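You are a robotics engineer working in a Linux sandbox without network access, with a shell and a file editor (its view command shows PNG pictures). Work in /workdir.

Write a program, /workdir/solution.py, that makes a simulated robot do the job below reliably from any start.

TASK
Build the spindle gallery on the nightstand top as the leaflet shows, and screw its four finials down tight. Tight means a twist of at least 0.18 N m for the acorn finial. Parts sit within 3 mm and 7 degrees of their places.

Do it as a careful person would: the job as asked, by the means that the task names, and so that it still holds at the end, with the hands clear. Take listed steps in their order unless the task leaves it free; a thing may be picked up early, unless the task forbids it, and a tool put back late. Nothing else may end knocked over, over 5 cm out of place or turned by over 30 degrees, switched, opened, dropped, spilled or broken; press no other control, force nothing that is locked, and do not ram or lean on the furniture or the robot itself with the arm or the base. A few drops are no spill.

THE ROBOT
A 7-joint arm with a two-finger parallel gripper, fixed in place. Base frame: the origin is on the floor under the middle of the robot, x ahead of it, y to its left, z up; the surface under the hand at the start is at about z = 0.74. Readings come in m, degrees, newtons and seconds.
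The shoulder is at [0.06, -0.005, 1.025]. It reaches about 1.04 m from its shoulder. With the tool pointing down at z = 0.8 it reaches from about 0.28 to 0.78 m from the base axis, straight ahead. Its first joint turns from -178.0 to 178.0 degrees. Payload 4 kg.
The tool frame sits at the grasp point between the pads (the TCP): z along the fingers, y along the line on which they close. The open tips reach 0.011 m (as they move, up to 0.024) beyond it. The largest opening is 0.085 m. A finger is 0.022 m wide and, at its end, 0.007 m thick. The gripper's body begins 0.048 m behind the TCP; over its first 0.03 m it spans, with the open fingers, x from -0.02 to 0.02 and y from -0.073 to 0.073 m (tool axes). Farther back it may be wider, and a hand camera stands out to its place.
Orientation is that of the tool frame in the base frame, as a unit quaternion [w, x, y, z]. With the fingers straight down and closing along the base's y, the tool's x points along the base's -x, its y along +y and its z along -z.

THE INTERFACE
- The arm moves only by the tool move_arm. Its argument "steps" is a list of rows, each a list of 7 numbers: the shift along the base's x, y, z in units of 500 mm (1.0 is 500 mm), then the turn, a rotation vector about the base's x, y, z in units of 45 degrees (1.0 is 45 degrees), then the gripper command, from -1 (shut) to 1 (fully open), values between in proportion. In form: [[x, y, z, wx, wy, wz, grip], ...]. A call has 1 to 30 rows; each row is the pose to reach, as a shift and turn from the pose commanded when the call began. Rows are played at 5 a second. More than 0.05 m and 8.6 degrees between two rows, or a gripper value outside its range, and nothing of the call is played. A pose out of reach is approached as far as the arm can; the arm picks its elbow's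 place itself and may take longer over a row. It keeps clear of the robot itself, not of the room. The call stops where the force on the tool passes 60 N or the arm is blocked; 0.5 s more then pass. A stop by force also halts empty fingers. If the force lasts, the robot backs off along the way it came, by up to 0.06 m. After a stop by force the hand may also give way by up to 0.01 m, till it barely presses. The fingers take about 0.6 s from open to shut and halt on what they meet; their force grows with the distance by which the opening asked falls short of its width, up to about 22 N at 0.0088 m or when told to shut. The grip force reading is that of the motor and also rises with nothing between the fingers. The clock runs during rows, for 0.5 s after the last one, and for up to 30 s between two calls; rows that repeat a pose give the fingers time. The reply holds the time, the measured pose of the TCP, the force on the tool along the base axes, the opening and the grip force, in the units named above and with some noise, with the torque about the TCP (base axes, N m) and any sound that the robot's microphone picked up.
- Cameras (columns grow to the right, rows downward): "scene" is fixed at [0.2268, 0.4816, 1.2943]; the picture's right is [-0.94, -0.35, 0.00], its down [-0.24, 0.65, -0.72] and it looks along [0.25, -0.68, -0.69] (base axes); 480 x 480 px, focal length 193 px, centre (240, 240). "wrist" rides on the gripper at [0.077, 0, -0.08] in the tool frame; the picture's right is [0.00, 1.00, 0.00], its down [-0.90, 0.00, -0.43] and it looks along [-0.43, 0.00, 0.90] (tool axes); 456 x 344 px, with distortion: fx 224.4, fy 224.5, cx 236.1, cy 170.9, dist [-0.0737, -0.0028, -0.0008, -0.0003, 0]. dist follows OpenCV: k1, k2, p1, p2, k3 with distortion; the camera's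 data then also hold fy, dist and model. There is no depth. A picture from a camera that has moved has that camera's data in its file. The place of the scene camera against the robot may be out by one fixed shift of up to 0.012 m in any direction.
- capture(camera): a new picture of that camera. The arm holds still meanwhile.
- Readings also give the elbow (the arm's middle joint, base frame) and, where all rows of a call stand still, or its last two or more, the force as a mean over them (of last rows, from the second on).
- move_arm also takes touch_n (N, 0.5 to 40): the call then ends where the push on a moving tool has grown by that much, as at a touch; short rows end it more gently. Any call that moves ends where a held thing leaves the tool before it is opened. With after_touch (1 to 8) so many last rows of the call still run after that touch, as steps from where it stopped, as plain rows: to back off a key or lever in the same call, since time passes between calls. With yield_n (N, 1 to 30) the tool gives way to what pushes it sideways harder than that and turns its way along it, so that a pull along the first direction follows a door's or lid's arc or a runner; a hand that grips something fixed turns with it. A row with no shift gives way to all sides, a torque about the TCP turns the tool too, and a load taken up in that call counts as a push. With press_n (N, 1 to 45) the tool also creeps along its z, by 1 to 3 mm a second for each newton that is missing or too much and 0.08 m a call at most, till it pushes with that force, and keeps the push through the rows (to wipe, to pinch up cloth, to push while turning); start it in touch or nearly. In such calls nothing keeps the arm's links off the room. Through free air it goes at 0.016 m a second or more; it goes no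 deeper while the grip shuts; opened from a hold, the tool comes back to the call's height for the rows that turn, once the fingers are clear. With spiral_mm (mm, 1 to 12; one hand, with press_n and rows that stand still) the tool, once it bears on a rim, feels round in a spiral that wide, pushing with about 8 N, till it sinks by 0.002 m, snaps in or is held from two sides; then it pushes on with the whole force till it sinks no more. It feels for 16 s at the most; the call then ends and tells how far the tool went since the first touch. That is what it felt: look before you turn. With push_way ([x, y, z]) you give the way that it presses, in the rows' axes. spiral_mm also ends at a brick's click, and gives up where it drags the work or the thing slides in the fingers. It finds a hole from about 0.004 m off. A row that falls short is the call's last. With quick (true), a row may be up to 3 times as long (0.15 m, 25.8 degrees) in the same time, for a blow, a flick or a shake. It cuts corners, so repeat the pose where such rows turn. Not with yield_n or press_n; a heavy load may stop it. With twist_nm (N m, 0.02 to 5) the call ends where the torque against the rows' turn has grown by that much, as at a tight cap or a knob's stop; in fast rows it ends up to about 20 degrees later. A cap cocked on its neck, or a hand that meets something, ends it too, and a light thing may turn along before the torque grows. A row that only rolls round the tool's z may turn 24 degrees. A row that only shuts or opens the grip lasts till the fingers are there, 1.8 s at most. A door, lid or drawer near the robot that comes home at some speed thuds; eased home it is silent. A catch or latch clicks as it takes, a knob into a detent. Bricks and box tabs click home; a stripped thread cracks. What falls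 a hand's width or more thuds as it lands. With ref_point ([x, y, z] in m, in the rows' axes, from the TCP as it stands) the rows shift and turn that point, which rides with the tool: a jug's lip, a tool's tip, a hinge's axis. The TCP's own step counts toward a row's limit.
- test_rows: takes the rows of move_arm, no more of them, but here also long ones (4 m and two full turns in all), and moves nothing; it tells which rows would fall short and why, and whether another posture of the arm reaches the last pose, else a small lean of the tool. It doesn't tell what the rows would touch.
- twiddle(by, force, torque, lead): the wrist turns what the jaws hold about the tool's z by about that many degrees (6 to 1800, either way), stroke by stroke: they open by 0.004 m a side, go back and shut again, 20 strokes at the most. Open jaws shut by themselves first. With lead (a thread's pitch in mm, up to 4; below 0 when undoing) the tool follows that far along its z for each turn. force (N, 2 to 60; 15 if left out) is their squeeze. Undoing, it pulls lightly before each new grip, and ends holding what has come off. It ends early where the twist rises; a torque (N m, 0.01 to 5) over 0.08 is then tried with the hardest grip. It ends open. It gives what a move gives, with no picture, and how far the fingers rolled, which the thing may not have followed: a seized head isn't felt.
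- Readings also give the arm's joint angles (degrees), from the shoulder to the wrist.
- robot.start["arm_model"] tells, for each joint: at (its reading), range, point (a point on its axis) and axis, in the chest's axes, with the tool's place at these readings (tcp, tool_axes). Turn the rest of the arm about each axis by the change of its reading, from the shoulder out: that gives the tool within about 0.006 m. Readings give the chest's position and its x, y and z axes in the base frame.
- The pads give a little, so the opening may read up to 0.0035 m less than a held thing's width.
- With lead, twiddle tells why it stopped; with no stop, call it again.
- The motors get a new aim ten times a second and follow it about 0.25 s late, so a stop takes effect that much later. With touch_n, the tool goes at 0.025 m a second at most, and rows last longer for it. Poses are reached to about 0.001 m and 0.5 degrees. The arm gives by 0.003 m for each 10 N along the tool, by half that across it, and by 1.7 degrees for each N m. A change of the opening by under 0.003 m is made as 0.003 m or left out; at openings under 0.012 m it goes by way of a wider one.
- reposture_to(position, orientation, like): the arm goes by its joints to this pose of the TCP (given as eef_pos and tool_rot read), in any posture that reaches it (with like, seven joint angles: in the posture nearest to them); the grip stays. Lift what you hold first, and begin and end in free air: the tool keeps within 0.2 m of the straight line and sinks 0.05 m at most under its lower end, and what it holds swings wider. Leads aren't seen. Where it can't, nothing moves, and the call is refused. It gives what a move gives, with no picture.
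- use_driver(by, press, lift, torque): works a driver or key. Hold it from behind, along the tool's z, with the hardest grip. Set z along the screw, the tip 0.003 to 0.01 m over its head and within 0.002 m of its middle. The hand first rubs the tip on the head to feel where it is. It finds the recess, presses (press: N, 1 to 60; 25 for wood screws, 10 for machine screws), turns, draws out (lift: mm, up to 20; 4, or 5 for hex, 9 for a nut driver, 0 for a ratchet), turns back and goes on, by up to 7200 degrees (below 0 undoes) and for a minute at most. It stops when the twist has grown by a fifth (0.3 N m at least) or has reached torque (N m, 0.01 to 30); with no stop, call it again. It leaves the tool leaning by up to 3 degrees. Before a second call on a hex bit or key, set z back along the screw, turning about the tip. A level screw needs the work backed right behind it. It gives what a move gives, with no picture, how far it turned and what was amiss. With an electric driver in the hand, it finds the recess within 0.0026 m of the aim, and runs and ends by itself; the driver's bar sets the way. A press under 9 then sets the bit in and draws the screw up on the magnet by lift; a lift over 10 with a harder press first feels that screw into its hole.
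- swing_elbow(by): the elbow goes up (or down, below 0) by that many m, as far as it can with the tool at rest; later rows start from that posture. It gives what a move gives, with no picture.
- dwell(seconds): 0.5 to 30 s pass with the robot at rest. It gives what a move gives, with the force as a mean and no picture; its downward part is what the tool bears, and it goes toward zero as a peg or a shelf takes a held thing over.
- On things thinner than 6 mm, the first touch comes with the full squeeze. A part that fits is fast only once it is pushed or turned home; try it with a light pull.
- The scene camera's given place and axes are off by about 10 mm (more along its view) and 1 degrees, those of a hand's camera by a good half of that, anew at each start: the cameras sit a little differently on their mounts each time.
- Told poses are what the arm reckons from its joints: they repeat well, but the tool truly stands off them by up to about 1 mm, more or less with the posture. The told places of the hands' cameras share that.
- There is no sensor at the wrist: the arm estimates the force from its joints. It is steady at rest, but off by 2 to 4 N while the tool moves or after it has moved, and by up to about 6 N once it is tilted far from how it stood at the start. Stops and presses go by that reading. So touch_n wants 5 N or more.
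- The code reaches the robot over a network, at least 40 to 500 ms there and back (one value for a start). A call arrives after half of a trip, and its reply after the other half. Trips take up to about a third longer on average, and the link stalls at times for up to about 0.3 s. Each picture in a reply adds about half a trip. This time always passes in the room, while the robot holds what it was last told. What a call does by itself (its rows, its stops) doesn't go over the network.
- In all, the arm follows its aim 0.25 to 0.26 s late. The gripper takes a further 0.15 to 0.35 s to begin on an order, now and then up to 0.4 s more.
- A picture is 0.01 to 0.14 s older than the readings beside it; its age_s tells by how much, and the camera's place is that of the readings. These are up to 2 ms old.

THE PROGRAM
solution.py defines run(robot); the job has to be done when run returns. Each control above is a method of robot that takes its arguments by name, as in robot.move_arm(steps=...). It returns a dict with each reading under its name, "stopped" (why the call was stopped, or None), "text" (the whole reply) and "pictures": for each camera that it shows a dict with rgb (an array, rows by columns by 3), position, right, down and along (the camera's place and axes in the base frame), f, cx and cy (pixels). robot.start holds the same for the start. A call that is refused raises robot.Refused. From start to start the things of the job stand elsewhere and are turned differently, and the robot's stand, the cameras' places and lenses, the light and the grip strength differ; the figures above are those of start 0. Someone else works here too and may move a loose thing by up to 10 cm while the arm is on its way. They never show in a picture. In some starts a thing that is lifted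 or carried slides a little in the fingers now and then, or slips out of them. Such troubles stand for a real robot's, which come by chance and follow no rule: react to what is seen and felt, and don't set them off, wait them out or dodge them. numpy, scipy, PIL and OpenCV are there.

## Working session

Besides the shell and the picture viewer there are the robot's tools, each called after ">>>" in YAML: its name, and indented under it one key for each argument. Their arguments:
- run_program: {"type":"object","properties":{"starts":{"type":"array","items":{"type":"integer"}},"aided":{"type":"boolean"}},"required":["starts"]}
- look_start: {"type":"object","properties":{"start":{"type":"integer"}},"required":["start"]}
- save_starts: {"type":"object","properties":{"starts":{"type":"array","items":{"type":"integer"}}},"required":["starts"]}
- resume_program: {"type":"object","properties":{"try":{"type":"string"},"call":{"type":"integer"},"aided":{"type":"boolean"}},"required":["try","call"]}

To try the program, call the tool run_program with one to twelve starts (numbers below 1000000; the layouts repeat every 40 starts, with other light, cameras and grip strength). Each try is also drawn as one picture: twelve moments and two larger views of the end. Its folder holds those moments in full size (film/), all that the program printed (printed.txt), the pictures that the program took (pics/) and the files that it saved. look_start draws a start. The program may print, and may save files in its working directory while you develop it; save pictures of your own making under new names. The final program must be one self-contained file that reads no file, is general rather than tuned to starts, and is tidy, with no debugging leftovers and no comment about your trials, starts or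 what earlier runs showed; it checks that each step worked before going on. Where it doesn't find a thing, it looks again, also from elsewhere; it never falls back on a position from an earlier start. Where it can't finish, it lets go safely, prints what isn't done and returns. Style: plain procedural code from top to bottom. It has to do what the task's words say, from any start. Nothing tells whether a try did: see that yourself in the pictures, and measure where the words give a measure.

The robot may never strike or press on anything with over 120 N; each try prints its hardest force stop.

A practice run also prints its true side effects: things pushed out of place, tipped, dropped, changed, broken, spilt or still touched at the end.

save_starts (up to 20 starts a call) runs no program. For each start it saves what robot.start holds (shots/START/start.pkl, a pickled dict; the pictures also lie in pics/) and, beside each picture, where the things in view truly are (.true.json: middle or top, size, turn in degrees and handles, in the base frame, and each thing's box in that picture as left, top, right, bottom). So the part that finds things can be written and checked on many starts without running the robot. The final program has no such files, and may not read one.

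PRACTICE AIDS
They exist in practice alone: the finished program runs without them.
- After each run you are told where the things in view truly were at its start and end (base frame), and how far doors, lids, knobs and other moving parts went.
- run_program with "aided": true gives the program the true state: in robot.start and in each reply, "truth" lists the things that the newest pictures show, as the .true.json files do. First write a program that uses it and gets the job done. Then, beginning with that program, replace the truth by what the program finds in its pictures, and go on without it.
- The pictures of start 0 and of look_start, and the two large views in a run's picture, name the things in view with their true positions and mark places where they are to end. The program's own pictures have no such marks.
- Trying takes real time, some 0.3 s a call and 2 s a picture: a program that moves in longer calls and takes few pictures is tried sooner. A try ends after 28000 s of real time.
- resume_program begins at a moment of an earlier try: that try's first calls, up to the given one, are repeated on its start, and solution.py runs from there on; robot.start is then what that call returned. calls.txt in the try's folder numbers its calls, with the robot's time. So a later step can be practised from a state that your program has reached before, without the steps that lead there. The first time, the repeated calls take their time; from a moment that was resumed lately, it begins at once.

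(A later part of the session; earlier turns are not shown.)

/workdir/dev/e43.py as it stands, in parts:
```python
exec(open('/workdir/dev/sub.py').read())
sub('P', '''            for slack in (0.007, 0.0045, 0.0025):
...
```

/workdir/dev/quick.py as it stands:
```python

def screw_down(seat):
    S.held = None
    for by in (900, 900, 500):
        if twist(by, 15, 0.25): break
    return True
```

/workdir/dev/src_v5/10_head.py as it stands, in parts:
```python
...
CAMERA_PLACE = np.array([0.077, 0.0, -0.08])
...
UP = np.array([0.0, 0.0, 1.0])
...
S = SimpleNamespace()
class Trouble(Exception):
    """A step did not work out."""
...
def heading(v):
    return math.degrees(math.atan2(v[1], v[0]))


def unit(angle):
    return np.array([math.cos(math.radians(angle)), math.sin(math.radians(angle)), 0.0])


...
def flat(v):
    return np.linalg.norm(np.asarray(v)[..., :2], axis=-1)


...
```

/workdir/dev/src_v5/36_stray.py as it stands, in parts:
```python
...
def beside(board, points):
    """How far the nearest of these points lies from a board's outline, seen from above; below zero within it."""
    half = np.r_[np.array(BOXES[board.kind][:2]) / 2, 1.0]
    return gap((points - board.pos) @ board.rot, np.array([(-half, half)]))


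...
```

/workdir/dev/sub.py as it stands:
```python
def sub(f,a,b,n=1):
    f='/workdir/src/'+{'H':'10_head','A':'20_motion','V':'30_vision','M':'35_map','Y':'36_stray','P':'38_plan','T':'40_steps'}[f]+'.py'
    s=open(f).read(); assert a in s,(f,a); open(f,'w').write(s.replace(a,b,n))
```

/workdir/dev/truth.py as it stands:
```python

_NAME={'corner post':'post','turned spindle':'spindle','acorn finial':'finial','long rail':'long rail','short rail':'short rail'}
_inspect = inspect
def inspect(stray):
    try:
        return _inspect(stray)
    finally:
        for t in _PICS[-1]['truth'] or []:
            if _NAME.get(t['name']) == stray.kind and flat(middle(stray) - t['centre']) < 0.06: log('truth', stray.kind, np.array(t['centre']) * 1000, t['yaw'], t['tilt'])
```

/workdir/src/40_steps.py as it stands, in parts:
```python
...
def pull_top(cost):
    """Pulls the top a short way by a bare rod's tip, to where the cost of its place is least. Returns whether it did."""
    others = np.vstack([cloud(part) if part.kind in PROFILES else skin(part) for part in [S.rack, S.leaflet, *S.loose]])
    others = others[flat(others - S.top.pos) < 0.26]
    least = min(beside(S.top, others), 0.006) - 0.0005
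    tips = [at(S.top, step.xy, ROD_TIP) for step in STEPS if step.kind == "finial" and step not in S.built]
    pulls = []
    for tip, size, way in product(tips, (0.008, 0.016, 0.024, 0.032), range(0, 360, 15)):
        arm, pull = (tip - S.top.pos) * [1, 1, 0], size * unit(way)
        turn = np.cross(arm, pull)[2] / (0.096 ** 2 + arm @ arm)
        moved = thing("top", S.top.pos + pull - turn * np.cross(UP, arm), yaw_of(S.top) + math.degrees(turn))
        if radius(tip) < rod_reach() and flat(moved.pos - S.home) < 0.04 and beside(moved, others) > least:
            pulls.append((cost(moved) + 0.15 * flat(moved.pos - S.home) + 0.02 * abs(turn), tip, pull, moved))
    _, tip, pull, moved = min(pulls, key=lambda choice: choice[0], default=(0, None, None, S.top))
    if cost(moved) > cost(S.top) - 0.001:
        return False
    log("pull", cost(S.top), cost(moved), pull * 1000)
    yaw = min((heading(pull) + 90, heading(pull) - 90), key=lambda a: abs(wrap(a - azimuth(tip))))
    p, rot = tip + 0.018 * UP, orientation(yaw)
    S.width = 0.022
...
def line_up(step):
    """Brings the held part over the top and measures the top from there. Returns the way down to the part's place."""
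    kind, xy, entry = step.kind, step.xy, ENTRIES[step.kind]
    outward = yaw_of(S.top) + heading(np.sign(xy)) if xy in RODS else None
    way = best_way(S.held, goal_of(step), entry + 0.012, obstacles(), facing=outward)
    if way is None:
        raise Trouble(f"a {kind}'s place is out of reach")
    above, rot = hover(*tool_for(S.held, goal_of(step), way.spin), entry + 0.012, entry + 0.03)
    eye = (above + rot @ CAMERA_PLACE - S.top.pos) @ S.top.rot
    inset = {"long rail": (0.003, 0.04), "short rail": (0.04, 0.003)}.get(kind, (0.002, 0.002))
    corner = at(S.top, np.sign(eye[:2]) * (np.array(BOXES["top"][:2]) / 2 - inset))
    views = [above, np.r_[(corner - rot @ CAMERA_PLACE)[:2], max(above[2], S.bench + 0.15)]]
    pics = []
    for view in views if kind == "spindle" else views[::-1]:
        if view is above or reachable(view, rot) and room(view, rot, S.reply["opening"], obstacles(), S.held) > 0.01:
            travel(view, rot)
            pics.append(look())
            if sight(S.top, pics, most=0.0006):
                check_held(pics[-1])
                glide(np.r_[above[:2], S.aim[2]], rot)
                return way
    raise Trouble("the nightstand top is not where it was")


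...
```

View /workdir/dev/o.png

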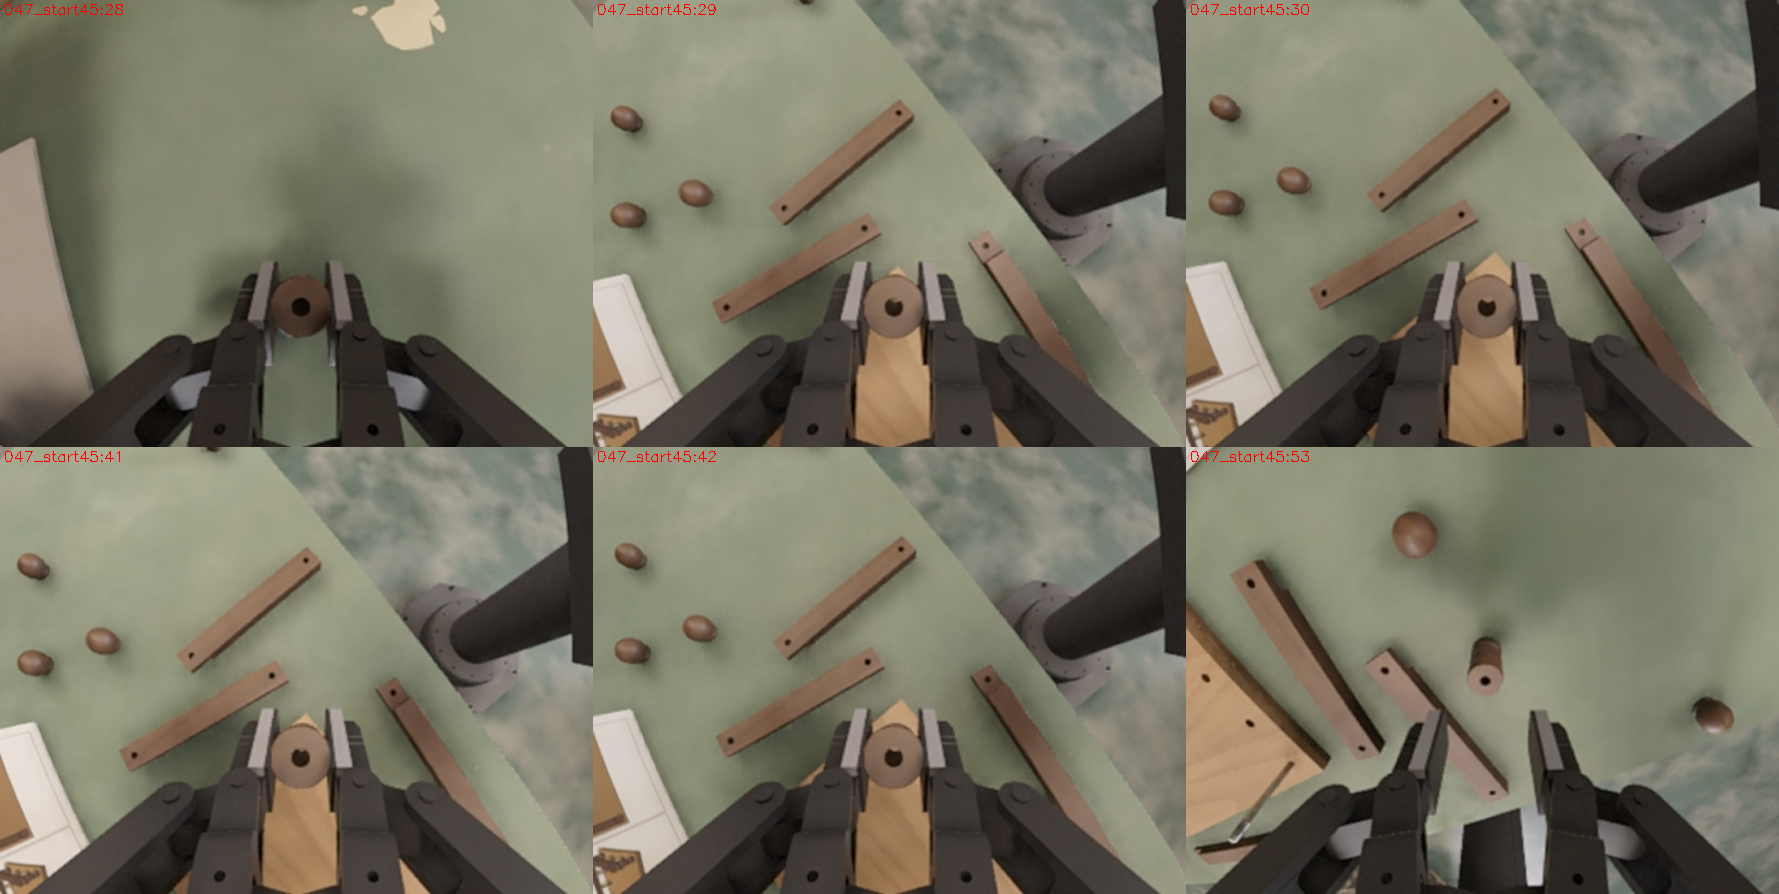

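```bash
cd /workdir && python3 - <<'E'
exec(open('/workdir/dev/sub.py').read())
sub('T',"""    views = [above, np.r_[(corner - rot @ CAMERA_PLACE)[:2], max(above[2], S.bench + 0.15)]]
    pics = []
    for view in views if kind == "spindle" else views[::-1]:
""","""    high = np.r_[(corner - rot @ CAMERA_PLACE)[:2], max(above[2], S.bench + 0.15)]
    back = high - 0.06 * unit(heading(rot[:, 0])) + 0.015 * UP
    pics = []
    for view in (above, high, back) if kind == "spindle" else (high, above, back):
""")
sub('T','raise Trouble("the nightstand top is not where it was")','raise Trouble("the nightstand top does not show where it was")')
sub('T',"""    least = min(beside(S.top, others), 0.006) - 0.0005
""","""    least, farthest = min(beside(S.top, others), 0.006) - 0.0005, max(flat(S.top.pos - S.home), 0.045)
""")
sub('T',"flat(moved.pos - S.home) < 0.04 and","flat(moved.pos - S.home) < farthest and")
E
grep -n "glide(np.r_\[above" -B8 -A4 src/40_steps.py; python3 dev/build.py dev/truth.py dev/quick.py dev/slip.py
```

```text
428-    back = high - 0.06 * unit(heading(rot[:, 0])) + 0.015 * UP
429-    pics = []
430-    for view in (above, high, back) if kind == "spindle" else (high, above, back):
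431-        if view is above or reachable(view, rot) and room(view, rot, S.reply["opening"], obstacles(), S.held) > 0.01:
432-            travel(view, rot)
433-            pics.append(look())
434-            if sight(S.top, pics, most=0.0006):
435-                check_held(pics[-1])
436:                glide(np.r_[above[:2], S.aim[2]], rot)
437-                return way
438-    raise Trouble("the nightstand top does not show where it was")
439-
440-
1780 lines
```

>>> run_program:
  starts: [95,96,97,99,102,104,105,106,108,110,112,113]
  aided: true

```text
start 95: the program ran to its end; ended at 3880 s after 1612 calls; force stops 0; side effects: none; picture: runs/048_start95/film.png
truly, at the start (base frame, m): nightstand top middle [0.539, 0.276, 0.787], turned -75.0 degrees; corner post middle [0.477, -0.165, 0.765], turned -72.0 degrees; corner post middle [0.359, -0.191, 0.765], turned -170.0 degrees; corner post middle [0.424, 0.05, 0.765], turned -37.0 degrees; corner post middle [0.722, -0.004, 0.765], turned -79.0 degrees; turned spindle middle [0.395, 0.57, 0.783], turned -90.0 degrees; turned spindle middle [0.395, 0.525, 0.783], turned -90.0 degrees; turned spindle middle [0.395, 0.48, 0.783], turned -90.0 degrees; turned spindle middle [0.44, 0.57, 0.783], turned -90.0 degrees; turned spindle middle [0.44, 0.525, 0.783], turned -90.0 degrees; turned spindle middle [0.44, 0.48, 0.783], turned -90.0 degrees; turned spindle middle [0.485, 0.57, 0.783], turned -90.0 degrees; turned spindle middle [0.485, 0.525, 0.783], turned -90.0 degrees; turned spindle middle [0.485, 0.48, 0.783], turned -90.0 degrees; long rail middle [0.348, 0.071, 0.748], turned 77.0 degrees; short rail middle [0.584, 0.034, 0.748], turned 0.0 degrees
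truly, at the end (base frame, m): nightstand top middle [0.531, 0.247, 0.787], turned -75.0 degrees; corner post middle [0.637, 0.135, 0.783], turned -91.0 degrees; corner post middle [0.498, 0.097, 0.783], turned 127.0 degrees; corner post middle [0.426, 0.358, 0.783], turned 72.0 degrees; turned spindle middle [0.556, 0.375, 0.765], turned -104.0 degrees; turned spindle middle [0.601, 0.266, 0.783], turned -84.0 degrees; turned spindle middle [0.577, 0.352, 0.783], turned -8.0 degrees; turned spindle middle [0.59, 0.122, 0.783], turned -121.0 degrees; turned spindle middle [0.625, 0.179, 0.783], turned -74.0 degrees; turned spindle middle [0.589, 0.309, 0.783], turned -84.0 degrees; turned spindle middle [0.543, 0.11, 0.783], turned -1.0 degrees; turned spindle middle [0.472, 0.362, 0.784], turned -89.0 degrees; turned spindle middle [0.613, 0.222, 0.783], turned -85.0 degrees; long rail middle [0.601, 0.266, 0.816], turned 105.0 degrees; short rail middle [0.496, 0.377, 0.817], turned 15.0 degrees; short rail middle [0.446, 0.441, 0.751], turned 5.0 degrees
Trouble: a post slipped out of the fingers.
Trouble: a post slipped out of the fingers.
Trouble: a spindle slipped out of the fingers.
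Trouble: a spindle is not in its place.
Trouble: a spindle slipped out of the fingers.
Trouble: a long rail slipped out of the fingers.
Trouble: a short rail is not in its place.
Trouble: something is in the way at a short rail.
Trouble: something is in the way at a short rail.
Trouble: something is in the way at a short rail.
Trouble: something is in the way at a short rail.
Trouble: something is in the way at a short rail.
Trouble: something is in the way at a short rail.
Trouble: something is in the way at a short rail.
Trouble: something is in the way at a short rail.
Trouble: something is in the way at a short rail.
Trouble: something is in the way at a short rail.
Stopped: a short rail could not be put in its place.
Not done: the short rail at (0.135, 0.0) on the top.
Not done: the finial at (-0.135, 0.072) on the top.
Not done: the finial at (0.135, 0.072) on the top.
Not done: the finial at (-0.135, -0.072) on the top.
Not done: the finial at (0.135, -0.072) on the top.
15 built; 19 troubles; [c1612 p389] END 3879.3 cpu 308.8

start 96: the program ran to its end; ended at 4541 s after 1648 calls; force stops 0; side effects: none; picture: runs/048_start96/film.png
truly, at the start (base frame, m): nightstand top middle [0.457, 0.23, 0.787], turned -90.0 degrees; corner post middle [0.305, -0.014, 0.765], turned -113.0 degrees; corner post middle [0.321, -0.068, 0.765], turned -51.0 degrees; corner post middle [0.382, -0.099, 0.765], turned 29.0 degrees; corner post middle [0.46, -0.08, 0.765], turned 141.0 degrees; turned spindle middle [0.345, 0.57, 0.783], turned -90.0 degrees; turned spindle middle [0.345, 0.525, 0.783], turned -90.0 degrees; turned spindle middle [0.345, 0.48, 0.783], turned -90.0 degrees; turned spindle middle [0.39, 0.57, 0.783], turned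 -90.0 degrees; turned spindle middle [0.39, 0.525, 0.783], turned -90.0 degrees; turned spindle middle [0.39, 0.48, 0.783], turned -90.0 degrees; turned spindle middle [0.435, 0.57, 0.783], turned -90.0 degrees; turned spindle middle [0.435, 0.525, 0.783], turned -90.0 degrees; turned spindle middle [0.435, 0.48, 0.783], turned -90.0 degrees; long rail middle [0.306, 0.276, 0.748], turned -89.0 degrees; short rail middle [0.473, 0.031, 0.748], turned -4.0 degrees
truly, at the end (base frame, m): nightstand top middle [0.455, 0.23, 0.787], turned -91.0 degrees; corner post middle [0.386, 0.366, 0.783], turned 174.0 degrees; corner post middle [0.381, 0.096, 0.783], turned -2.0 degrees; turned spindle middle [0.482, 0.364, 0.783], turned -101.0 degrees; turned spindle middle [0.434, 0.365, 0.783], turned -111.0 degrees; long rail middle [0.528, 0.229, 0.816], turned 89.0 degrees; short rail middle [0.458, 0.365, 0.816], turned -1.0 degrees; short rail middle [0.454, 0.095, 0.816], turned -1.0 degrees; acorn finial middle [0.386, 0.366, 0.839], turned -32.0 degrees; acorn finial middle [0.53, 0.364, 0.839], turned -24.0 degrees; acorn finial middle [0.525, 0.094, 0.839], turned 153.0 degrees; acorn finial middle [0.381, 0.096, 0.839], turned -72.0 degrees; leaflet middle [0.771, 0.219, 0.873], turned -78.0 degrees
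Trouble: a post slipped out of the fingers.
Trouble: a spindle slipped out of the fingers.
Trouble: a spindle slipped out of the fingers.
Trouble: a spindle slipped out of the fingers.
Trouble: a spindle is not where it seemed to be.
Trouble: a long rail slipped out of the fingers.
Trouble: a long rail is not in its place.
Trouble: a short rail slipped out of the fingers.
Trouble: a short rail is not in its place.
Trouble: a finial slipped out of the fingers.
20 built; 14 troubles; [c1648 p325] END 4541.1 cpu 175.2

start 97: the program ran to its end; ended at 4933 s after 1964 calls; force stops 0; side effects: none; picture: runs/048_start97/film.png
truly, at the start (base frame, m): nightstand top middle [0.301, 0.527, 0.787], turned 144.0 degrees; corner post middle [0.556, 0.172, 0.765], turned -100.0 degrees; corner post middle [0.515, 0.118, 0.765], turned -73.0 degrees; corner post middle [0.563, 0.418, 0.765], turned -121.0 degrees; corner post middle [0.617, 0.174, 0.765], turned -27.0 degrees; turned spindle middle [-0.018, 0.647, 0.783], turned -45.0 degrees; turned spindle middle [0.014, 0.615, 0.783], turned -45.0 degrees; turned spindle middle [0.046, 0.583, 0.783], turned -45.0 degrees; turned spindle middle [0.014, 0.679, 0.783], turned -45.0 degrees; turned spindle middle [0.046, 0.647, 0.783], turned -45.0 degrees; turned spindle middle [0.078, 0.615, 0.783], turned -45.0 degrees; turned spindle middle [0.046, 0.711, 0.783], turned -45.0 degrees; turned spindle middle [0.078, 0.679, 0.783], turned -45.0 degrees; turned spindle middle [0.109, 0.647, 0.783], turned -45.0 degrees; long rail middle [0.252, 0.329, 0.748], turned -47.0 degrees; short rail middle [0.417, 0.34, 0.748], turned 36.0 degrees
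truly, at the end (base frame, m): nightstand top middle [0.315, 0.528, 0.787], turned 143.0 degrees; corner post middle [0.251, 0.667, 0.783], turned 46.0 degrees; corner post middle [0.379, 0.388, 0.783], turned -175.0 degrees; corner post middle [0.466, 0.503, 0.783], turned -158.0 degrees; corner post middle [0.164, 0.552, 0.783], turned 134.0 degrees; turned spindle middle [0.218, 0.547, 0.765], turned -38.0 degrees; turned spindle middle [0.437, 0.465, 0.783], turned -86.0 degrees; turned spindle middle [0.289, 0.493, 0.765], turned -38.0 degrees; turned spindle middle [0.408, 0.427, 0.783], turned 53.0 degrees; turned spindle middle [0.224, 0.465, 0.747], turned 53.0 degrees; long rail middle [0.271, 0.47, 0.816], turned 143.0 degrees; short rail middle [0.207, 0.609, 0.816], turned -127.0 degrees; short rail middle [0.422, 0.445, 0.816], turned -127.0 degrees; acorn finial middle [0.378, 0.388, 0.839], turned 173.0 degrees; acorn finial middle [0.466, 0.503, 0.84], turned 58.0 degrees; acorn finial middle [0.164, 0.552, 0.839], turned 24.0 degrees
Trouble: a post slipped out of the fingers.
Trouble: a post slipped out of the fingers.
Trouble: a spindle slipped out of the fingers.
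Trouble: a spindle slipped out of the fingers.
Trouble: a spindle is not in its place.
Trouble: a spindle slipped out of the fingers.
Trouble: a place for a spindle is out of reach.
Trouble: a long rail slipped out of the fingers.
Trouble: a long rail is not where it was.
Trouble: the grip missed a long rail.
Trouble: a short rail slipped out of the fingers.
Trouble: a short rail slipped out of the fingers.
Trouble: a short rail slipped out of the fingers.
Trouble: a finial slipped out of the fingers.
Trouble: a finial slipped out of the fingers.
20 built; 20 troubles; [c1964 p388] END 4932.7 cpu 281.3

start 99: the program ran to its end; ended at 2994 s after 1600 calls; force stops 0; side effects: gal spindle0 on the floor; gal spindle1 on the floor; picture: runs/048_start99/film.png
truly, at the start (base frame, m): nightstand top middle [0.361, 0.515, 0.787], turned -58.0 degrees; corner post middle [0.54, 0.179, 0.765], turned -82.0 degrees; corner post middle [0.773, 0.176, 0.765], turned 158.0 degrees; corner post middle [0.647, 0.097, 0.765], turned -178.0 degrees; corner post middle [0.614, 0.052, 0.765], turned -172.0 degrees; turned spindle middle [0.053, 0.647, 0.783], turned -45.0 degrees; turned spindle middle [0.085, 0.615, 0.783], turned -45.0 degrees; turned spindle middle [0.116, 0.583, 0.783], turned -45.0 degrees; turned spindle middle [0.085, 0.679, 0.783], turned -45.0 degrees; turned spindle middle [0.116, 0.647, 0.783], turned -45.0 degrees; turned spindle middle [0.148, 0.615, 0.783], turned -45.0 degrees; turned spindle middle [0.116, 0.711, 0.783], turned -45.0 degrees; turned spindle middle [0.148, 0.679, 0.783], turned -45.0 degrees; turned spindle middle [0.18, 0.647, 0.783], turned -45.0 degrees; long rail middle [0.242, 0.404, 0.748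], turned -41.0 degrees; short rail middle [0.491, 0.348, 0.748], turned 37.0 degrees
truly, at the end (base frame, m): nightstand top middle [0.361, 0.515, 0.787], turned -58.0 degrees; corner post middle [0.35, 0.668, 0.783], turned -116.0 degrees; corner post middle [0.228, 0.592, 0.783], turned -53.0 degrees; corner post middle [0.493, 0.438, 0.783], turned 150.0 degrees; corner post middle [0.37, 0.363, 0.783], turned -1.0 degrees; turned spindle middle [0.269, 0.617, 0.783], turned 46.0 degrees; turned spindle middle [0.445, 0.515, 0.783], turned -59.0 degrees; turned spindle middle [0.398, 0.591, 0.783], turned -59.0 degrees; turned spindle middle [0.374, 0.629, 0.783], turned -50.0 degrees; turned spindle middle [0.31, 0.642, 0.783], turned -59.0 degrees; turned spindle middle [0.469, 0.477, 0.783], turned -49.0 degrees; turned spindle middle [0.422, 0.553, 0.783], turned -59.0 degrees; long rail middle [0.242, 0.404, 0.748], turned -41.0 degrees; short rail middle [0.491, 0.348, 0.748], turned 37.0 degrees; short rail middle [0.652, 0.326, 0.748], turned -141.0 degrees; acorn finial middle [0.476, 0.173, 0.755], turned -141.0 degrees
Trouble: a post slipped out of the fingers.
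Trouble: a post slipped out of the fingers.
Trouble: a post slipped out of the fingers.
Trouble: a spindle slipped out of the fingers.
Trouble: the grip missed a spindle.
Trouble: the grip missed a spindle.
Trouble: a spindle is not where it seemed to be.
Trouble: a spindle is not where it seemed to be.
Trouble: no spindle is to be found.
Trouble: no spindle is to be found.
Trouble: no spindle is to be found.
Trouble: no spindle is to be found.
Trouble: no spindle is to be found.
Trouble: no spindle is to be found.
Trouble: no spindle is to be found.
Trouble: no spindle is to be found.
Stopped: a spindle could not be put in its place.
Not done: the spindle at (0.135, 0.024) on the top.
Not done: the spindle at (0.135, -0.024) on the top.
Not done: the long rail at (0.0, 0.072) on the top.
Not done: the short rail at (-0.135, 0.0) on the top.
Not done: the short rail at (0.135, 0.0) on the top.
Not done: the finial at (-0.135, 0.072) on the top.
Not done: the finial at (0.135, 0.072) on the top.
Not done: the finial at (-0.135, -0.072) on the top.
Not done: the finial at (0.135, -0.072) on the top.
11 built; 19 troubles; [c1600 p595] END 2994.0 cpu 261.8

start 102: the program ran to its end; ended at 6057 s after 2254 calls; force stops 0; side effects: none; picture: runs/048_start102/film.png
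truly, at the start (base frame, m): nightstand top middle [0.336, 0.575, 0.787], turned 143.0 degrees; corner post middle [0.501, 0.235, 0.765], turned -153.0 degrees; corner post middle [0.325, 0.375, 0.765], turned -175.0 degrees; corner post middle [0.556, 0.496, 0.765], turned -160.0 degrees; corner post middle [0.528, 0.163, 0.765], turned -77.0 degrees; turned spindle middle [0.017, 0.682, 0.783], turned -45.0 degrees; turned spindle middle [0.049, 0.651, 0.783], turned -45.0 degrees; turned spindle middle [0.081, 0.619, 0.783], turned -45.0 degrees; turned spindle middle [0.049, 0.714, 0.783], turned -45.0 degrees; turned spindle middle [0.081, 0.682, 0.783], turned -45.0 degrees; turned spindle middle [0.113, 0.651, 0.783], turned -45.0 degrees; turned spindle middle [0.081, 0.746, 0.783], turned -45.0 degrees; turned spindle middle [0.113, 0.714, 0.783], turned -45.0 degrees; turned spindle middle [0.145, 0.682, 0.783], turned -45.0 degrees; long rail middle [0.205, 0.416, 0.748], turned -43.0 degrees; short rail middle [0.458, 0.417, 0.748], turned 43.0 degrees
truly, at the end (base frame, m): nightstand top middle [0.338, 0.541, 0.787], turned 148.0 degrees; corner post middle [0.185, 0.55, 0.783], turned 8.0 degrees; corner post middle [0.415, 0.409, 0.783], turned 54.0 degrees; corner post middle [0.491, 0.532, 0.783], turned 179.0 degrees; turned spindle middle [0.466, 0.491, 0.783], turned -72.0 degrees; turned spindle middle [0.44, 0.45, 0.783], turned -74.0 degrees; long rail middle [0.3, 0.48, 0.816], turned -32.0 degrees; short rail middle [0.453, 0.47, 0.816], turned -122.0 degrees; short rail middle [0.223, 0.612, 0.816], turned -121.0 degrees; acorn finial middle [0.26, 0.673, 0.839], turned -158.0 degrees; acorn finial middle [0.49, 0.532, 0.839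], turned 115.0 degrees; acorn finial middle [0.185, 0.551, 0.839], turned -140.0 degrees; acorn finial middle [0.415, 0.409, 0.839], turned 60.0 degrees
Trouble: a post slipped out of the fingers.
Trouble: a spindle slipped out of the fingers.
Trouble: the grip missed a spindle.
Trouble: a long rail slipped out of the fingers.
Trouble: a long rail is not in its place.
Trouble: the grip missed a long rail.
Trouble: a spindle no longer stands in its hole.
Trouble: something is in the way at a spindle.
Trouble: a spindle is not where it seemed to be.
Trouble: a short rail slipped out of the fingers.
Trouble: a finial slipped out of the fingers.
20 built; 12 troubles; [c2254 p459] END 6056.8 cpu 269.4

start 104: the program ran to its end; ended at 1738 s after 872 calls; force stops 0; side effects: none; picture: runs/048_start104/film.png
truly, at the start (base frame, m): nightstand top middle [0.406, 0.481, 0.787], turned -67.0 degrees; corner post middle [0.784, 0.273, 0.765], turned -101.0 degrees; corner post middle [0.522, 0.291, 0.765], turned 83.0 degrees; corner post middle [0.714, 0.463, 0.765], turned 46.0 degrees; corner post middle [0.372, 0.25, 0.765], turned 164.0 degrees; turned spindle middle [0.088, 0.612, 0.783], turned -45.0 degrees; turned spindle middle [0.12, 0.58, 0.783], turned -45.0 degrees; turned spindle middle [0.152, 0.548, 0.783], turned -45.0 degrees; turned spindle middle [0.12, 0.644, 0.783], turned -45.0 degrees; turned spindle middle [0.152, 0.612, 0.783], turned -45.0 degrees; turned spindle middle [0.184, 0.58, 0.783], turned -45.0 degrees; turned spindle middle [0.152, 0.675, 0.783], turned -45.0 degrees; turned spindle middle [0.215, 0.612, 0.783], turned -45.0 degrees; long rail middle [0.094, 0.539, 0.748], turned 133.0 degrees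; short rail middle [0.563, 0.2, 0.748], turned 41.0 degrees; short rail middle [0.769, 0.178, 0.748], turned 134.0 degrees
truly, at the end (base frame, m): nightstand top middle [0.406, 0.481, 0.787], turned -67.0 degrees; corner post middle [0.392, 0.328, 0.783], turned 178.0 degrees; corner post middle [0.525, 0.384, 0.783], turned 22.0 degrees; corner post middle [0.287, 0.577, 0.783], turned 157.0 degrees; turned spindle middle [0.472, 0.508, 0.783], turned -68.0 degrees; turned spindle middle [0.455, 0.55, 0.783], turned -68.0 degrees; turned spindle middle [0.438, 0.591, 0.783], turned -58.0 degrees; turned spindle middle [0.376, 0.614, 0.783], turned -68.0 degrees; turned spindle middle [0.49, 0.467, 0.783], turned -68.0 degrees; turned spindle middle [0.48, 0.366, 0.783], turned -88.0 degrees; turned spindle middle [0.332, 0.596, 0.783], turned -68.0 degrees; turned spindle middle [0.436, 0.347, 0.783], turned 89.0 degrees; turned spindle middle [0.507, 0.426, 0.783], turned -57.0 degrees; long rail middle [0.094, 0.539, 0.748], turned 133.0 degrees; short rail middle [0.563, 0.2, 0.748], turned 41.0 degrees; short rail middle [0.769, 0.178, 0.748], turned 134.0 degrees
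Trouble: a post slipped out of the fingers.
Trouble: a post slipped out of the fingers.
Trouble: a spindle slipped out of the fingers.
Trouble: a spindle slipped out of the fingers.
Trouble: a long rail slipped out of the fingers.
Trouble: the arm was stopped on its way.
Trouble: the arm was stopped on its way.
Trouble: the arm was stopped on its way.
Trouble: the arm was stopped on its way.
Trouble: the arm was stopped on its way.
Trouble: the arm was stopped on its way.
Trouble: the arm was stopped on its way.
Trouble: the arm was stopped on its way.
Trouble: something is in the way at a long rail.
Stopped: a long rail could not be put in its place.
Not done: the long rail at (0.0, 0.072) on the top.
Not done: the short rail at (-0.135, 0.0) on the top.
Not done: the short rail at (0.135, 0.0) on the top.
Not done: the finial at (-0.135, 0.072) on the top.
Not done: the finial at (0.135, 0.072) on the top.
Not done: the finial at (-0.135, -0.072) on the top.
Not done: the finial at (0.135, -0.072) on the top.
13 built; 19 troubles; [c872 p171] END 1737.7 cpu 87.2

start 105: the program ran to its end; ended at 4808 s after 1829 calls; force stops 0; side effects: none; picture: runs/048_start105/film.png
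truly, at the start (base frame, m): nightstand top middle [0.556, 0.216, 0.787], turned 95.0 degrees; corner post middle [0.6, -0.318, 0.765], turned -10.0 degrees; corner post middle [0.532, -0.044, 0.765], turned 75.0 degrees; corner post middle [0.57, -0.102, 0.765], turned -85.0 degrees; corner post middle [0.387, -0.049, 0.765], turned 170.0 degrees; turned spindle middle [0.395, 0.52, 0.783], turned -90.0 degrees; turned spindle middle [0.395, 0.475, 0.783], turned -90.0 degrees; turned spindle middle [0.395, 0.43, 0.783], turned -90.0 degrees; turned spindle middle [0.44, 0.52, 0.783], turned -90.0 degrees; turned spindle middle [0.44, 0.475, 0.783], turned -90.0 degrees; turned spindle middle [0.44, 0.43, 0.783], turned -90.0 degrees; turned spindle middle [0.485, 0.52, 0.783], turned -90.0 degrees; turned spindle middle [0.485, 0.475, 0.783], turned -90.0 degrees; turned spindle middle [0.485, 0.43, 0.783], turned -90.0 degrees; long rail middle [0.355, 0.235, 0.748], turned -90.0 degrees; short rail middle [0.481, 0.007, 0.748], turned 8.0 degrees
truly, at the end (base frame, m): nightstand top middle [0.555, 0.218, 0.787], turned 95.0 degrees; corner post middle [0.616, 0.358, 0.783], turned 73.0 degrees; corner post middle [0.495, 0.077, 0.783], turned 86.0 degrees; corner post middle [0.638, 0.089, 0.783], turned 72.0 degrees; turned spindle middle [0.59, 0.085, 0.783], turned -135.0 degrees; turned spindle middle [0.542, 0.081, 0.783], turned -135.0 degrees; turned spindle middle [0.568, 0.354, 0.783], turned -10.0 degrees; long rail middle [0.484, 0.212, 0.816], turned -86.0 degrees; short rail middle [0.545, 0.352, 0.816], turned -175.0 degrees; short rail middle [0.566, 0.083, 0.816], turned -175.0 degrees; acorn finial middle [0.638, 0.089, 0.839], turned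 80.0 degrees; acorn finial middle [0.473, 0.347, 0.839], turned -55.0 degrees; acorn finial middle [0.494, 0.077, 0.839], turned 171.0 degrees
Trouble: a post slipped out of the fingers.
Trouble: a spindle slipped out of the fingers.
Trouble: a spindle is not in its place.
Trouble: a spindle slipped out of the fingers.
Trouble: a spindle is not in its place.
Trouble: a long rail slipped out of the fingers.
Trouble: a long rail is not in its place.
Trouble: a long rail is not where it was.
Trouble: a long rail is not where it was.
Trouble: a long rail is not where it was.
Trouble: a long rail is not where it was.
Trouble: a long rail is not where it was.
Trouble: the grip missed a long rail.
Trouble: a short rail slipped out of the fingers.
Trouble: something is in the way at a short rail.
Trouble: a finial slipped out of the fingers.
Trouble: a finial slipped out of the fingers.
Trouble: a finial is not where it was.
Trouble: a finial is not where it was.
Trouble: something is in the way at a finial.
20 built; 23 troubles; [c1829 p376] END 4807.8 cpu 278.3

start 106: the program ran to its end; ended at 3406 s after 1304 calls; force stops 0; side effects: none; picture: runs/048_start106/film.png
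truly, at the start (base frame, m): nightstand top middle [0.462, 0.188, 0.787], turned -84.0 degrees; corner post middle [0.383, -0.253, 0.765], turned 116.0 degrees; corner post middle [0.5, -0.224, 0.765], turned -59.0 degrees; corner post middle [0.377, -0.339, 0.765], turned 71.0 degrees; corner post middle [0.508, -0.342, 0.765], turned 30.0 degrees; turned spindle middle [0.345, 0.47, 0.783], turned -90.0 degrees; turned spindle middle [0.345, 0.425, 0.783], turned -90.0 degrees; turned spindle middle [0.345, 0.38, 0.783], turned -90.0 degrees; turned spindle middle [0.39, 0.47, 0.783], turned -90.0 degrees; turned spindle middle [0.39, 0.425, 0.783], turned -90.0 degrees; turned spindle middle [0.39, 0.38, 0.783], turned -90.0 degrees; turned spindle middle [0.435, 0.47, 0.783], turned -90.0 degrees; turned spindle middle [0.435, 0.425, 0.783], turned -90.0 degrees; turned spindle middle [0.435, 0.38, 0.783], turned -90.0 degrees; long rail middle [0.294, 0.142, 0.748], turned 87.0 degrees; short rail middle [0.575, -0.15, 0.748], turned -74.0 degrees
truly, at the end (base frame, m): nightstand top middle [0.462, 0.189, 0.787], turned -85.0 degrees; corner post middle [0.521, 0.33, 0.783], turned -161.0 degrees; corner post middle [0.546, 0.061, 0.783], turned -75.0 degrees; corner post middle [0.403, 0.047, 0.783], turned 85.0 degrees; corner post middle [0.378, 0.317, 0.783], turned -157.0 degrees; turned spindle middle [0.425, 0.321, 0.783], turned -94.0 degrees; turned spindle middle [0.473, 0.325, 0.783], turned -104.0 degrees; long rail middle [0.534, 0.196, 0.816], turned 95.0 degrees; short rail middle [0.475, 0.054, 0.816], turned 5.0 degrees; short rail middle [0.449, 0.323, 0.816], turned 5.0 degrees; acorn finial middle [0.403, 0.048, 0.839], turned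 97.0 degrees; acorn finial middle [0.546, 0.061, 0.839], turned 11.0 degrees; acorn finial middle [0.378, 0.316, 0.839], turned 125.0 degrees; acorn finial middle [0.521, 0.33, 0.839], turned 6.0 degrees; leaflet middle [0.751, 0.13, 0.873], turned -89.0 degrees
Trouble: a post slipped out of the fingers.
Trouble: a post slipped out of the fingers.
Trouble: a post is not in its place.
Trouble: a spindle slipped out of the fingers.
Trouble: a spindle is not in its place.
Trouble: a long rail slipped out of the fingers.
Trouble: a short rail slipped out of the fingers.
Trouble: a finial slipped out of the fingers.
20 built; 11 troubles; [c1304 p193] END 3406.4 cpu 119.2

start 108: the program ran to its end; ended at 3233 s after 1227 calls; force stops 0; side effects: none; picture: runs/048_start108/film.png
truly, at the start (base frame, m): nightstand top middle [0.511, 0.165, 0.787], turned 92.0 degrees; corner post middle [0.363, 0.036, 0.765], turned 130.0 degrees; corner post middle [0.37, -0.224, 0.765], turned -54.0 degrees; corner post middle [0.673, -0.228, 0.765], turned 28.0 degrees; corner post middle [0.484, -0.056, 0.765], turned -62.0 degrees; turned spindle middle [0.345, 0.47, 0.783], turned -90.0 degrees; turned spindle middle [0.345, 0.425, 0.783], turned -90.0 degrees; turned spindle middle [0.345, 0.38, 0.783], turned -90.0 degrees; turned spindle middle [0.39, 0.47, 0.783], turned -90.0 degrees; turned spindle middle [0.39, 0.425, 0.783], turned -90.0 degrees; turned spindle middle [0.39, 0.38, 0.783], turned -90.0 degrees; turned spindle middle [0.435, 0.47, 0.783], turned -90.0 degrees; turned spindle middle [0.435, 0.425, 0.783], turned -90.0 degrees; turned spindle middle [0.435, 0.38, 0.783], turned -90.0 degrees; long rail middle [0.29,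 0.212, 0.748], turned -87.0 degrees; short rail middle [0.572, -0.185, 0.748], turned -129.0 degrees
truly, at the end (base frame, m): nightstand top middle [0.51, 0.163, 0.787], turned 91.0 degrees; corner post middle [0.579, 0.3, 0.783], turned 37.0 degrees; corner post middle [0.584, 0.03, 0.783], turned -3.0 degrees; corner post middle [0.435, 0.297, 0.783], turned 75.0 degrees; turned spindle middle [0.489, 0.028, 0.783], turned -138.0 degrees; turned spindle middle [0.483, 0.298, 0.783], turned -108.0 degrees; turned spindle middle [0.531, 0.299, 0.783], turned -99.0 degrees; turned spindle middle [0.537, 0.029, 0.783], turned -139.0 degrees; long rail middle [0.438, 0.162, 0.816], turned -89.0 degrees; short rail middle [0.507, 0.299, 0.816], turned -179.0 degrees; short rail middle [0.513, 0.029, 0.816], turned -179.0 degrees; acorn finial middle [0.585, 0.03, 0.839], turned 156.0 degrees; acorn finial middle [0.579, 0.3, 0.839], turned -110.0 degrees; acorn finial middle [0.435, 0.297, 0.839], turned 21.0 degrees; acorn finial middle [0.441, 0.027, 0.84], turned 159.0 degrees; leaflet middle [0.734, 0.14, 0.873], turned -88.0 degrees
Trouble: a post slipped out of the fingers.
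Trouble: a spindle slipped out of the fingers.
Trouble: a spindle slipped out of the fingers.
Trouble: a long rail slipped out of the fingers.
Trouble: a short rail slipped out of the fingers.
Trouble: the grip missed a short rail.
Trouble: a finial slipped out of the fingers.
Trouble: a finial slipped out of the fingers.
20 built; 11 troubles; [c1227 p197] END 3232.9 cpu 77.6

start 110: the program ran to its end; ended at 3243 s after 1218 calls; force stops 0; side effects: none; picture: runs/048_start110/film.png
truly, at the start (base frame, m): nightstand top middle [0.497, 0.17, 0.787], turned -85.0 degrees; corner post middle [0.534, -0.23, 0.765], turned 78.0 degrees; corner post middle [0.682, -0.11, 0.765], turned -7.0 degrees; corner post middle [0.336, -0.124, 0.765], turned -40.0 degrees; corner post middle [0.319, -0.081, 0.765], turned 175.0 degrees; turned spindle middle [0.395, 0.47, 0.783], turned -90.0 degrees; turned spindle middle [0.395, 0.425, 0.783], turned -90.0 degrees; turned spindle middle [0.395, 0.38, 0.783], turned -90.0 degrees; turned spindle middle [0.44, 0.47, 0.783], turned -90.0 degrees; turned spindle middle [0.44, 0.425, 0.783], turned -90.0 degrees; turned spindle middle [0.44, 0.38, 0.783], turned -90.0 degrees; turned spindle middle [0.485, 0.47, 0.783], turned -90.0 degrees; turned spindle middle [0.485, 0.425, 0.783], turned -90.0 degrees; turned spindle middle [0.485, 0.38, 0.783], turned -90.0 degrees; long rail middle [0.349, 0.162, 0.748], turned 95.0 degrees; short rail middle [0.546, -0.136, 0.748], turned -21.0 degrees
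truly, at the end (base frame, m): nightstand top middle [0.497, 0.169, 0.787], turned -86.0 degrees; corner post middle [0.416, 0.298, 0.783], turned 138.0 degrees; corner post middle [0.434, 0.029, 0.783], turned -164.0 degrees; turned spindle middle [0.463, 0.302, 0.783], turned -105.0 degrees; turned spindle middle [0.511, 0.305, 0.783], turned -96.0 degrees; long rail middle [0.569, 0.174, 0.816], turned 94.0 degrees; short rail middle [0.487, 0.304, 0.816], turned 4.0 degrees; short rail middle [0.507, 0.034, 0.816], turned 4.0 degrees; acorn finial middle [0.559, 0.309, 0.839], turned -101.0 degrees; acorn finial middle [0.578, 0.039, 0.839], turned -122.0 degrees; acorn finial middle [0.434, 0.029, 0.839], turned 49.0 degrees; acorn finial middle [0.415, 0.298, 0.839], turned 35.0 degrees
Trouble: a post is not where it was.
Trouble: a post is not where it was.
Trouble: a post slipped out of the fingers.
Trouble: a spindle slipped out of the fingers.
Trouble: a spindle is not in its place.
Trouble: a long rail slipped out of the fingers.
Trouble: a short rail slipped out of the fingers.
Trouble: a finial slipped out of the fingers.
Trouble: a finial is not in its place.
20 built; 12 troubles; [c1218 p194] END 3243.3 cpu 84.6

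start 112: the program ran to its end; ended at 3738 s after 1482 calls; force stops 0; side effects: none; picture: runs/048_start112/film.png
truly, at the start (base frame, m): nightstand top middle [0.316, 0.465, 0.787], turned -52.0 degrees; corner post middle [0.546, 0.024, 0.765], turned 171.0 degrees; corner post middle [0.633, 0.192, 0.765], turned -68.0 degrees; corner post middle [0.265, 0.312, 0.765], turned -120.0 degrees; corner post middle [0.76, 0.174, 0.765], turned 120.0 degrees; turned spindle middle [0.017, 0.612, 0.783], turned -45.0 degrees; turned spindle middle [0.049, 0.58, 0.783], turned -45.0 degrees; turned spindle middle [0.081, 0.548, 0.783], turned -45.0 degrees; turned spindle middle [0.049, 0.643, 0.783], turned -45.0 degrees; turned spindle middle [0.081, 0.612, 0.783], turned -45.0 degrees; turned spindle middle [0.113, 0.58, 0.783], turned -45.0 degrees; turned spindle middle [0.081, 0.675, 0.783], turned -45.0 degrees; turned spindle middle [0.113, 0.644, 0.783], turned -45.0 degrees; turned spindle middle [0.145, 0.612, 0.783], turned -45.0 degrees; long rail middle [0.408, 0.169, 0.748], turned 135.0 degrees; short rail middle [0.516, 0.344, 0.748], turned 50.0 degrees
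truly, at the end (base frame, m): nightstand top middle [0.297, 0.474, 0.787], turned -52.0 degrees; corner post middle [0.27, 0.625, 0.783], turned -101.0 degrees; corner post middle [0.157, 0.535, 0.783], turned -86.0 degrees; turned spindle middle [0.298, 0.589, 0.783], turned -42.0 degrees; turned spindle middle [0.194, 0.565, 0.783], turned -61.0 degrees; turned spindle middle [0.232, 0.595, 0.783], turned -62.0 degrees; long rail middle [0.354, 0.519, 0.816], turned -52.0 degrees; short rail middle [0.213, 0.58, 0.816], turned 38.0 degrees; short rail middle [0.381, 0.368, 0.816], turned 38.0 degrees; acorn finial middle [0.438, 0.413, 0.839], turned -155.0 degrees; acorn finial middle [0.27, 0.624, 0.839], turned 14.0 degrees; acorn finial middle [0.157, 0.535, 0.839], turned -75.0 degrees; acorn finial middle [0.325, 0.323, 0.839], turned -117.0 degrees
Trouble: a post slipped out of the fingers.
Trouble: a post slipped out of the fingers.
Trouble: a spindle slipped out of the fingers.
Trouble: a long rail slipped out of the fingers.
Trouble: a long rail is not where it was.
Trouble: a short rail slipped out of the fingers.
Trouble: a finial slipped out of the fingers.
Trouble: a finial is not in its place.
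20 built; 12 troubles; [c1482 p261] END 3737.8 cpu 130.7

start 113: the program ran to its end; ended at 4541 s after 2056 calls; force stops 0; side effects: none; picture: runs/048_start113/film.png
truly, at the start (base frame, m): nightstand top middle [0.391, 0.534, 0.787], turned -49.0 degrees; corner post middle [0.375, 0.258, 0.765], turned 53.0 degrees; corner post middle [0.331, 0.308, 0.765], turned 83.0 degrees; corner post middle [0.701, 0.211, 0.765], turned 16.0 degrees; corner post middle [0.554, 0.318, 0.765], turned 26.0 degrees; turned spindle middle [0.053, 0.647, 0.783], turned -45.0 degrees; turned spindle middle [0.085, 0.615, 0.783], turned -45.0 degrees; turned spindle middle [0.116, 0.583, 0.783], turned -45.0 degrees; turned spindle middle [0.085, 0.679, 0.783], turned -45.0 degrees; turned spindle middle [0.116, 0.647, 0.783], turned -45.0 degrees; turned spindle middle [0.148, 0.615, 0.783], turned -45.0 degrees; turned spindle middle [0.116, 0.711, 0.783], turned -45.0 degrees; turned spindle middle [0.148, 0.679, 0.783], turned -45.0 degrees; turned spindle middle [0.18, 0.647, 0.783], turned -45.0 degrees; long rail middle [0.178, 0.442, 0.748], turned 137.0 degrees; short rail middle [0.567, 0.21, 0.748], turned 40.0 degrees
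truly, at the end (base frame, m): nightstand top middle [0.382, 0.504, 0.787], turned -43.0 degrees; corner post middle [0.333, 0.649, 0.783], turned 102.0 degrees; corner post middle [0.53, 0.465, 0.783], turned 30.0 degrees; corner post middle [0.431, 0.359, 0.783], turned -68.0 degrees; corner post middle [0.234, 0.544, 0.783], turned 167.0 degrees; turned spindle middle [0.431, 0.557, 0.783], turned -53.0 degrees; turned spindle middle [0.365, 0.619, 0.783], turned -44.0 degrees; turned spindle middle [0.3, 0.614, 0.783], turned -55.0 degrees; turned spindle middle [0.464, 0.526, 0.783], turned -44.0 degrees; turned spindle middle [0.398, 0.588, 0.783], turned -44.0 degrees; turned spindle middle [0.267, 0.579, 0.783], turned -54.0 degrees; turned spindle middle [0.497, 0.496, 0.783], turned -34.0 degrees; long rail middle [0.431, 0.557, 0.816], turned -43.0 degrees; short rail middle [0.283, 0.597, 0.816], turned 47.0 degrees; short rail middle [0.48, 0.412, 0.816], turned 47.0 degrees; acorn finial middle [0.332, 0.649, 0.839], turned -146.0 degrees
Trouble: a post slipped out of the fingers.
Trouble: a spindle slipped out of the fingers.
Trouble: a long rail slipped out of the fingers.
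Trouble: a long rail is not where it was.
Trouble: a long rail is not where it was.
Trouble: a long rail is not where it was.
Trouble: a long rail is not where it was.
Trouble: a finial slipped out of the fingers.
Trouble: a finial is not in its place.
Trouble: a finial slipped out of the fingers.
Trouble: a finial is not in its place.
Trouble: a finial does not go on.
Trouble: a finial is not in its place.
Trouble: no grip suits a finial.
Trouble: no grip suits a finial.
Trouble: no grip suits a finial.
Trouble: no grip suits a finial.
Trouble: no grip suits a finial.
Trouble: no grip suits a finial.
Trouble: no grip suits a finial.
Trouble: no grip suits a finial.
Trouble: no grip suits a finial.
Trouble: no grip suits a finial.
Stopped: a finial could not be put in its place.
Not done: the finial at (0.135, -0.072) on the top.
19 built; 26 troubles; [c2056 p485] END 4540.7 cpu 258.5
```

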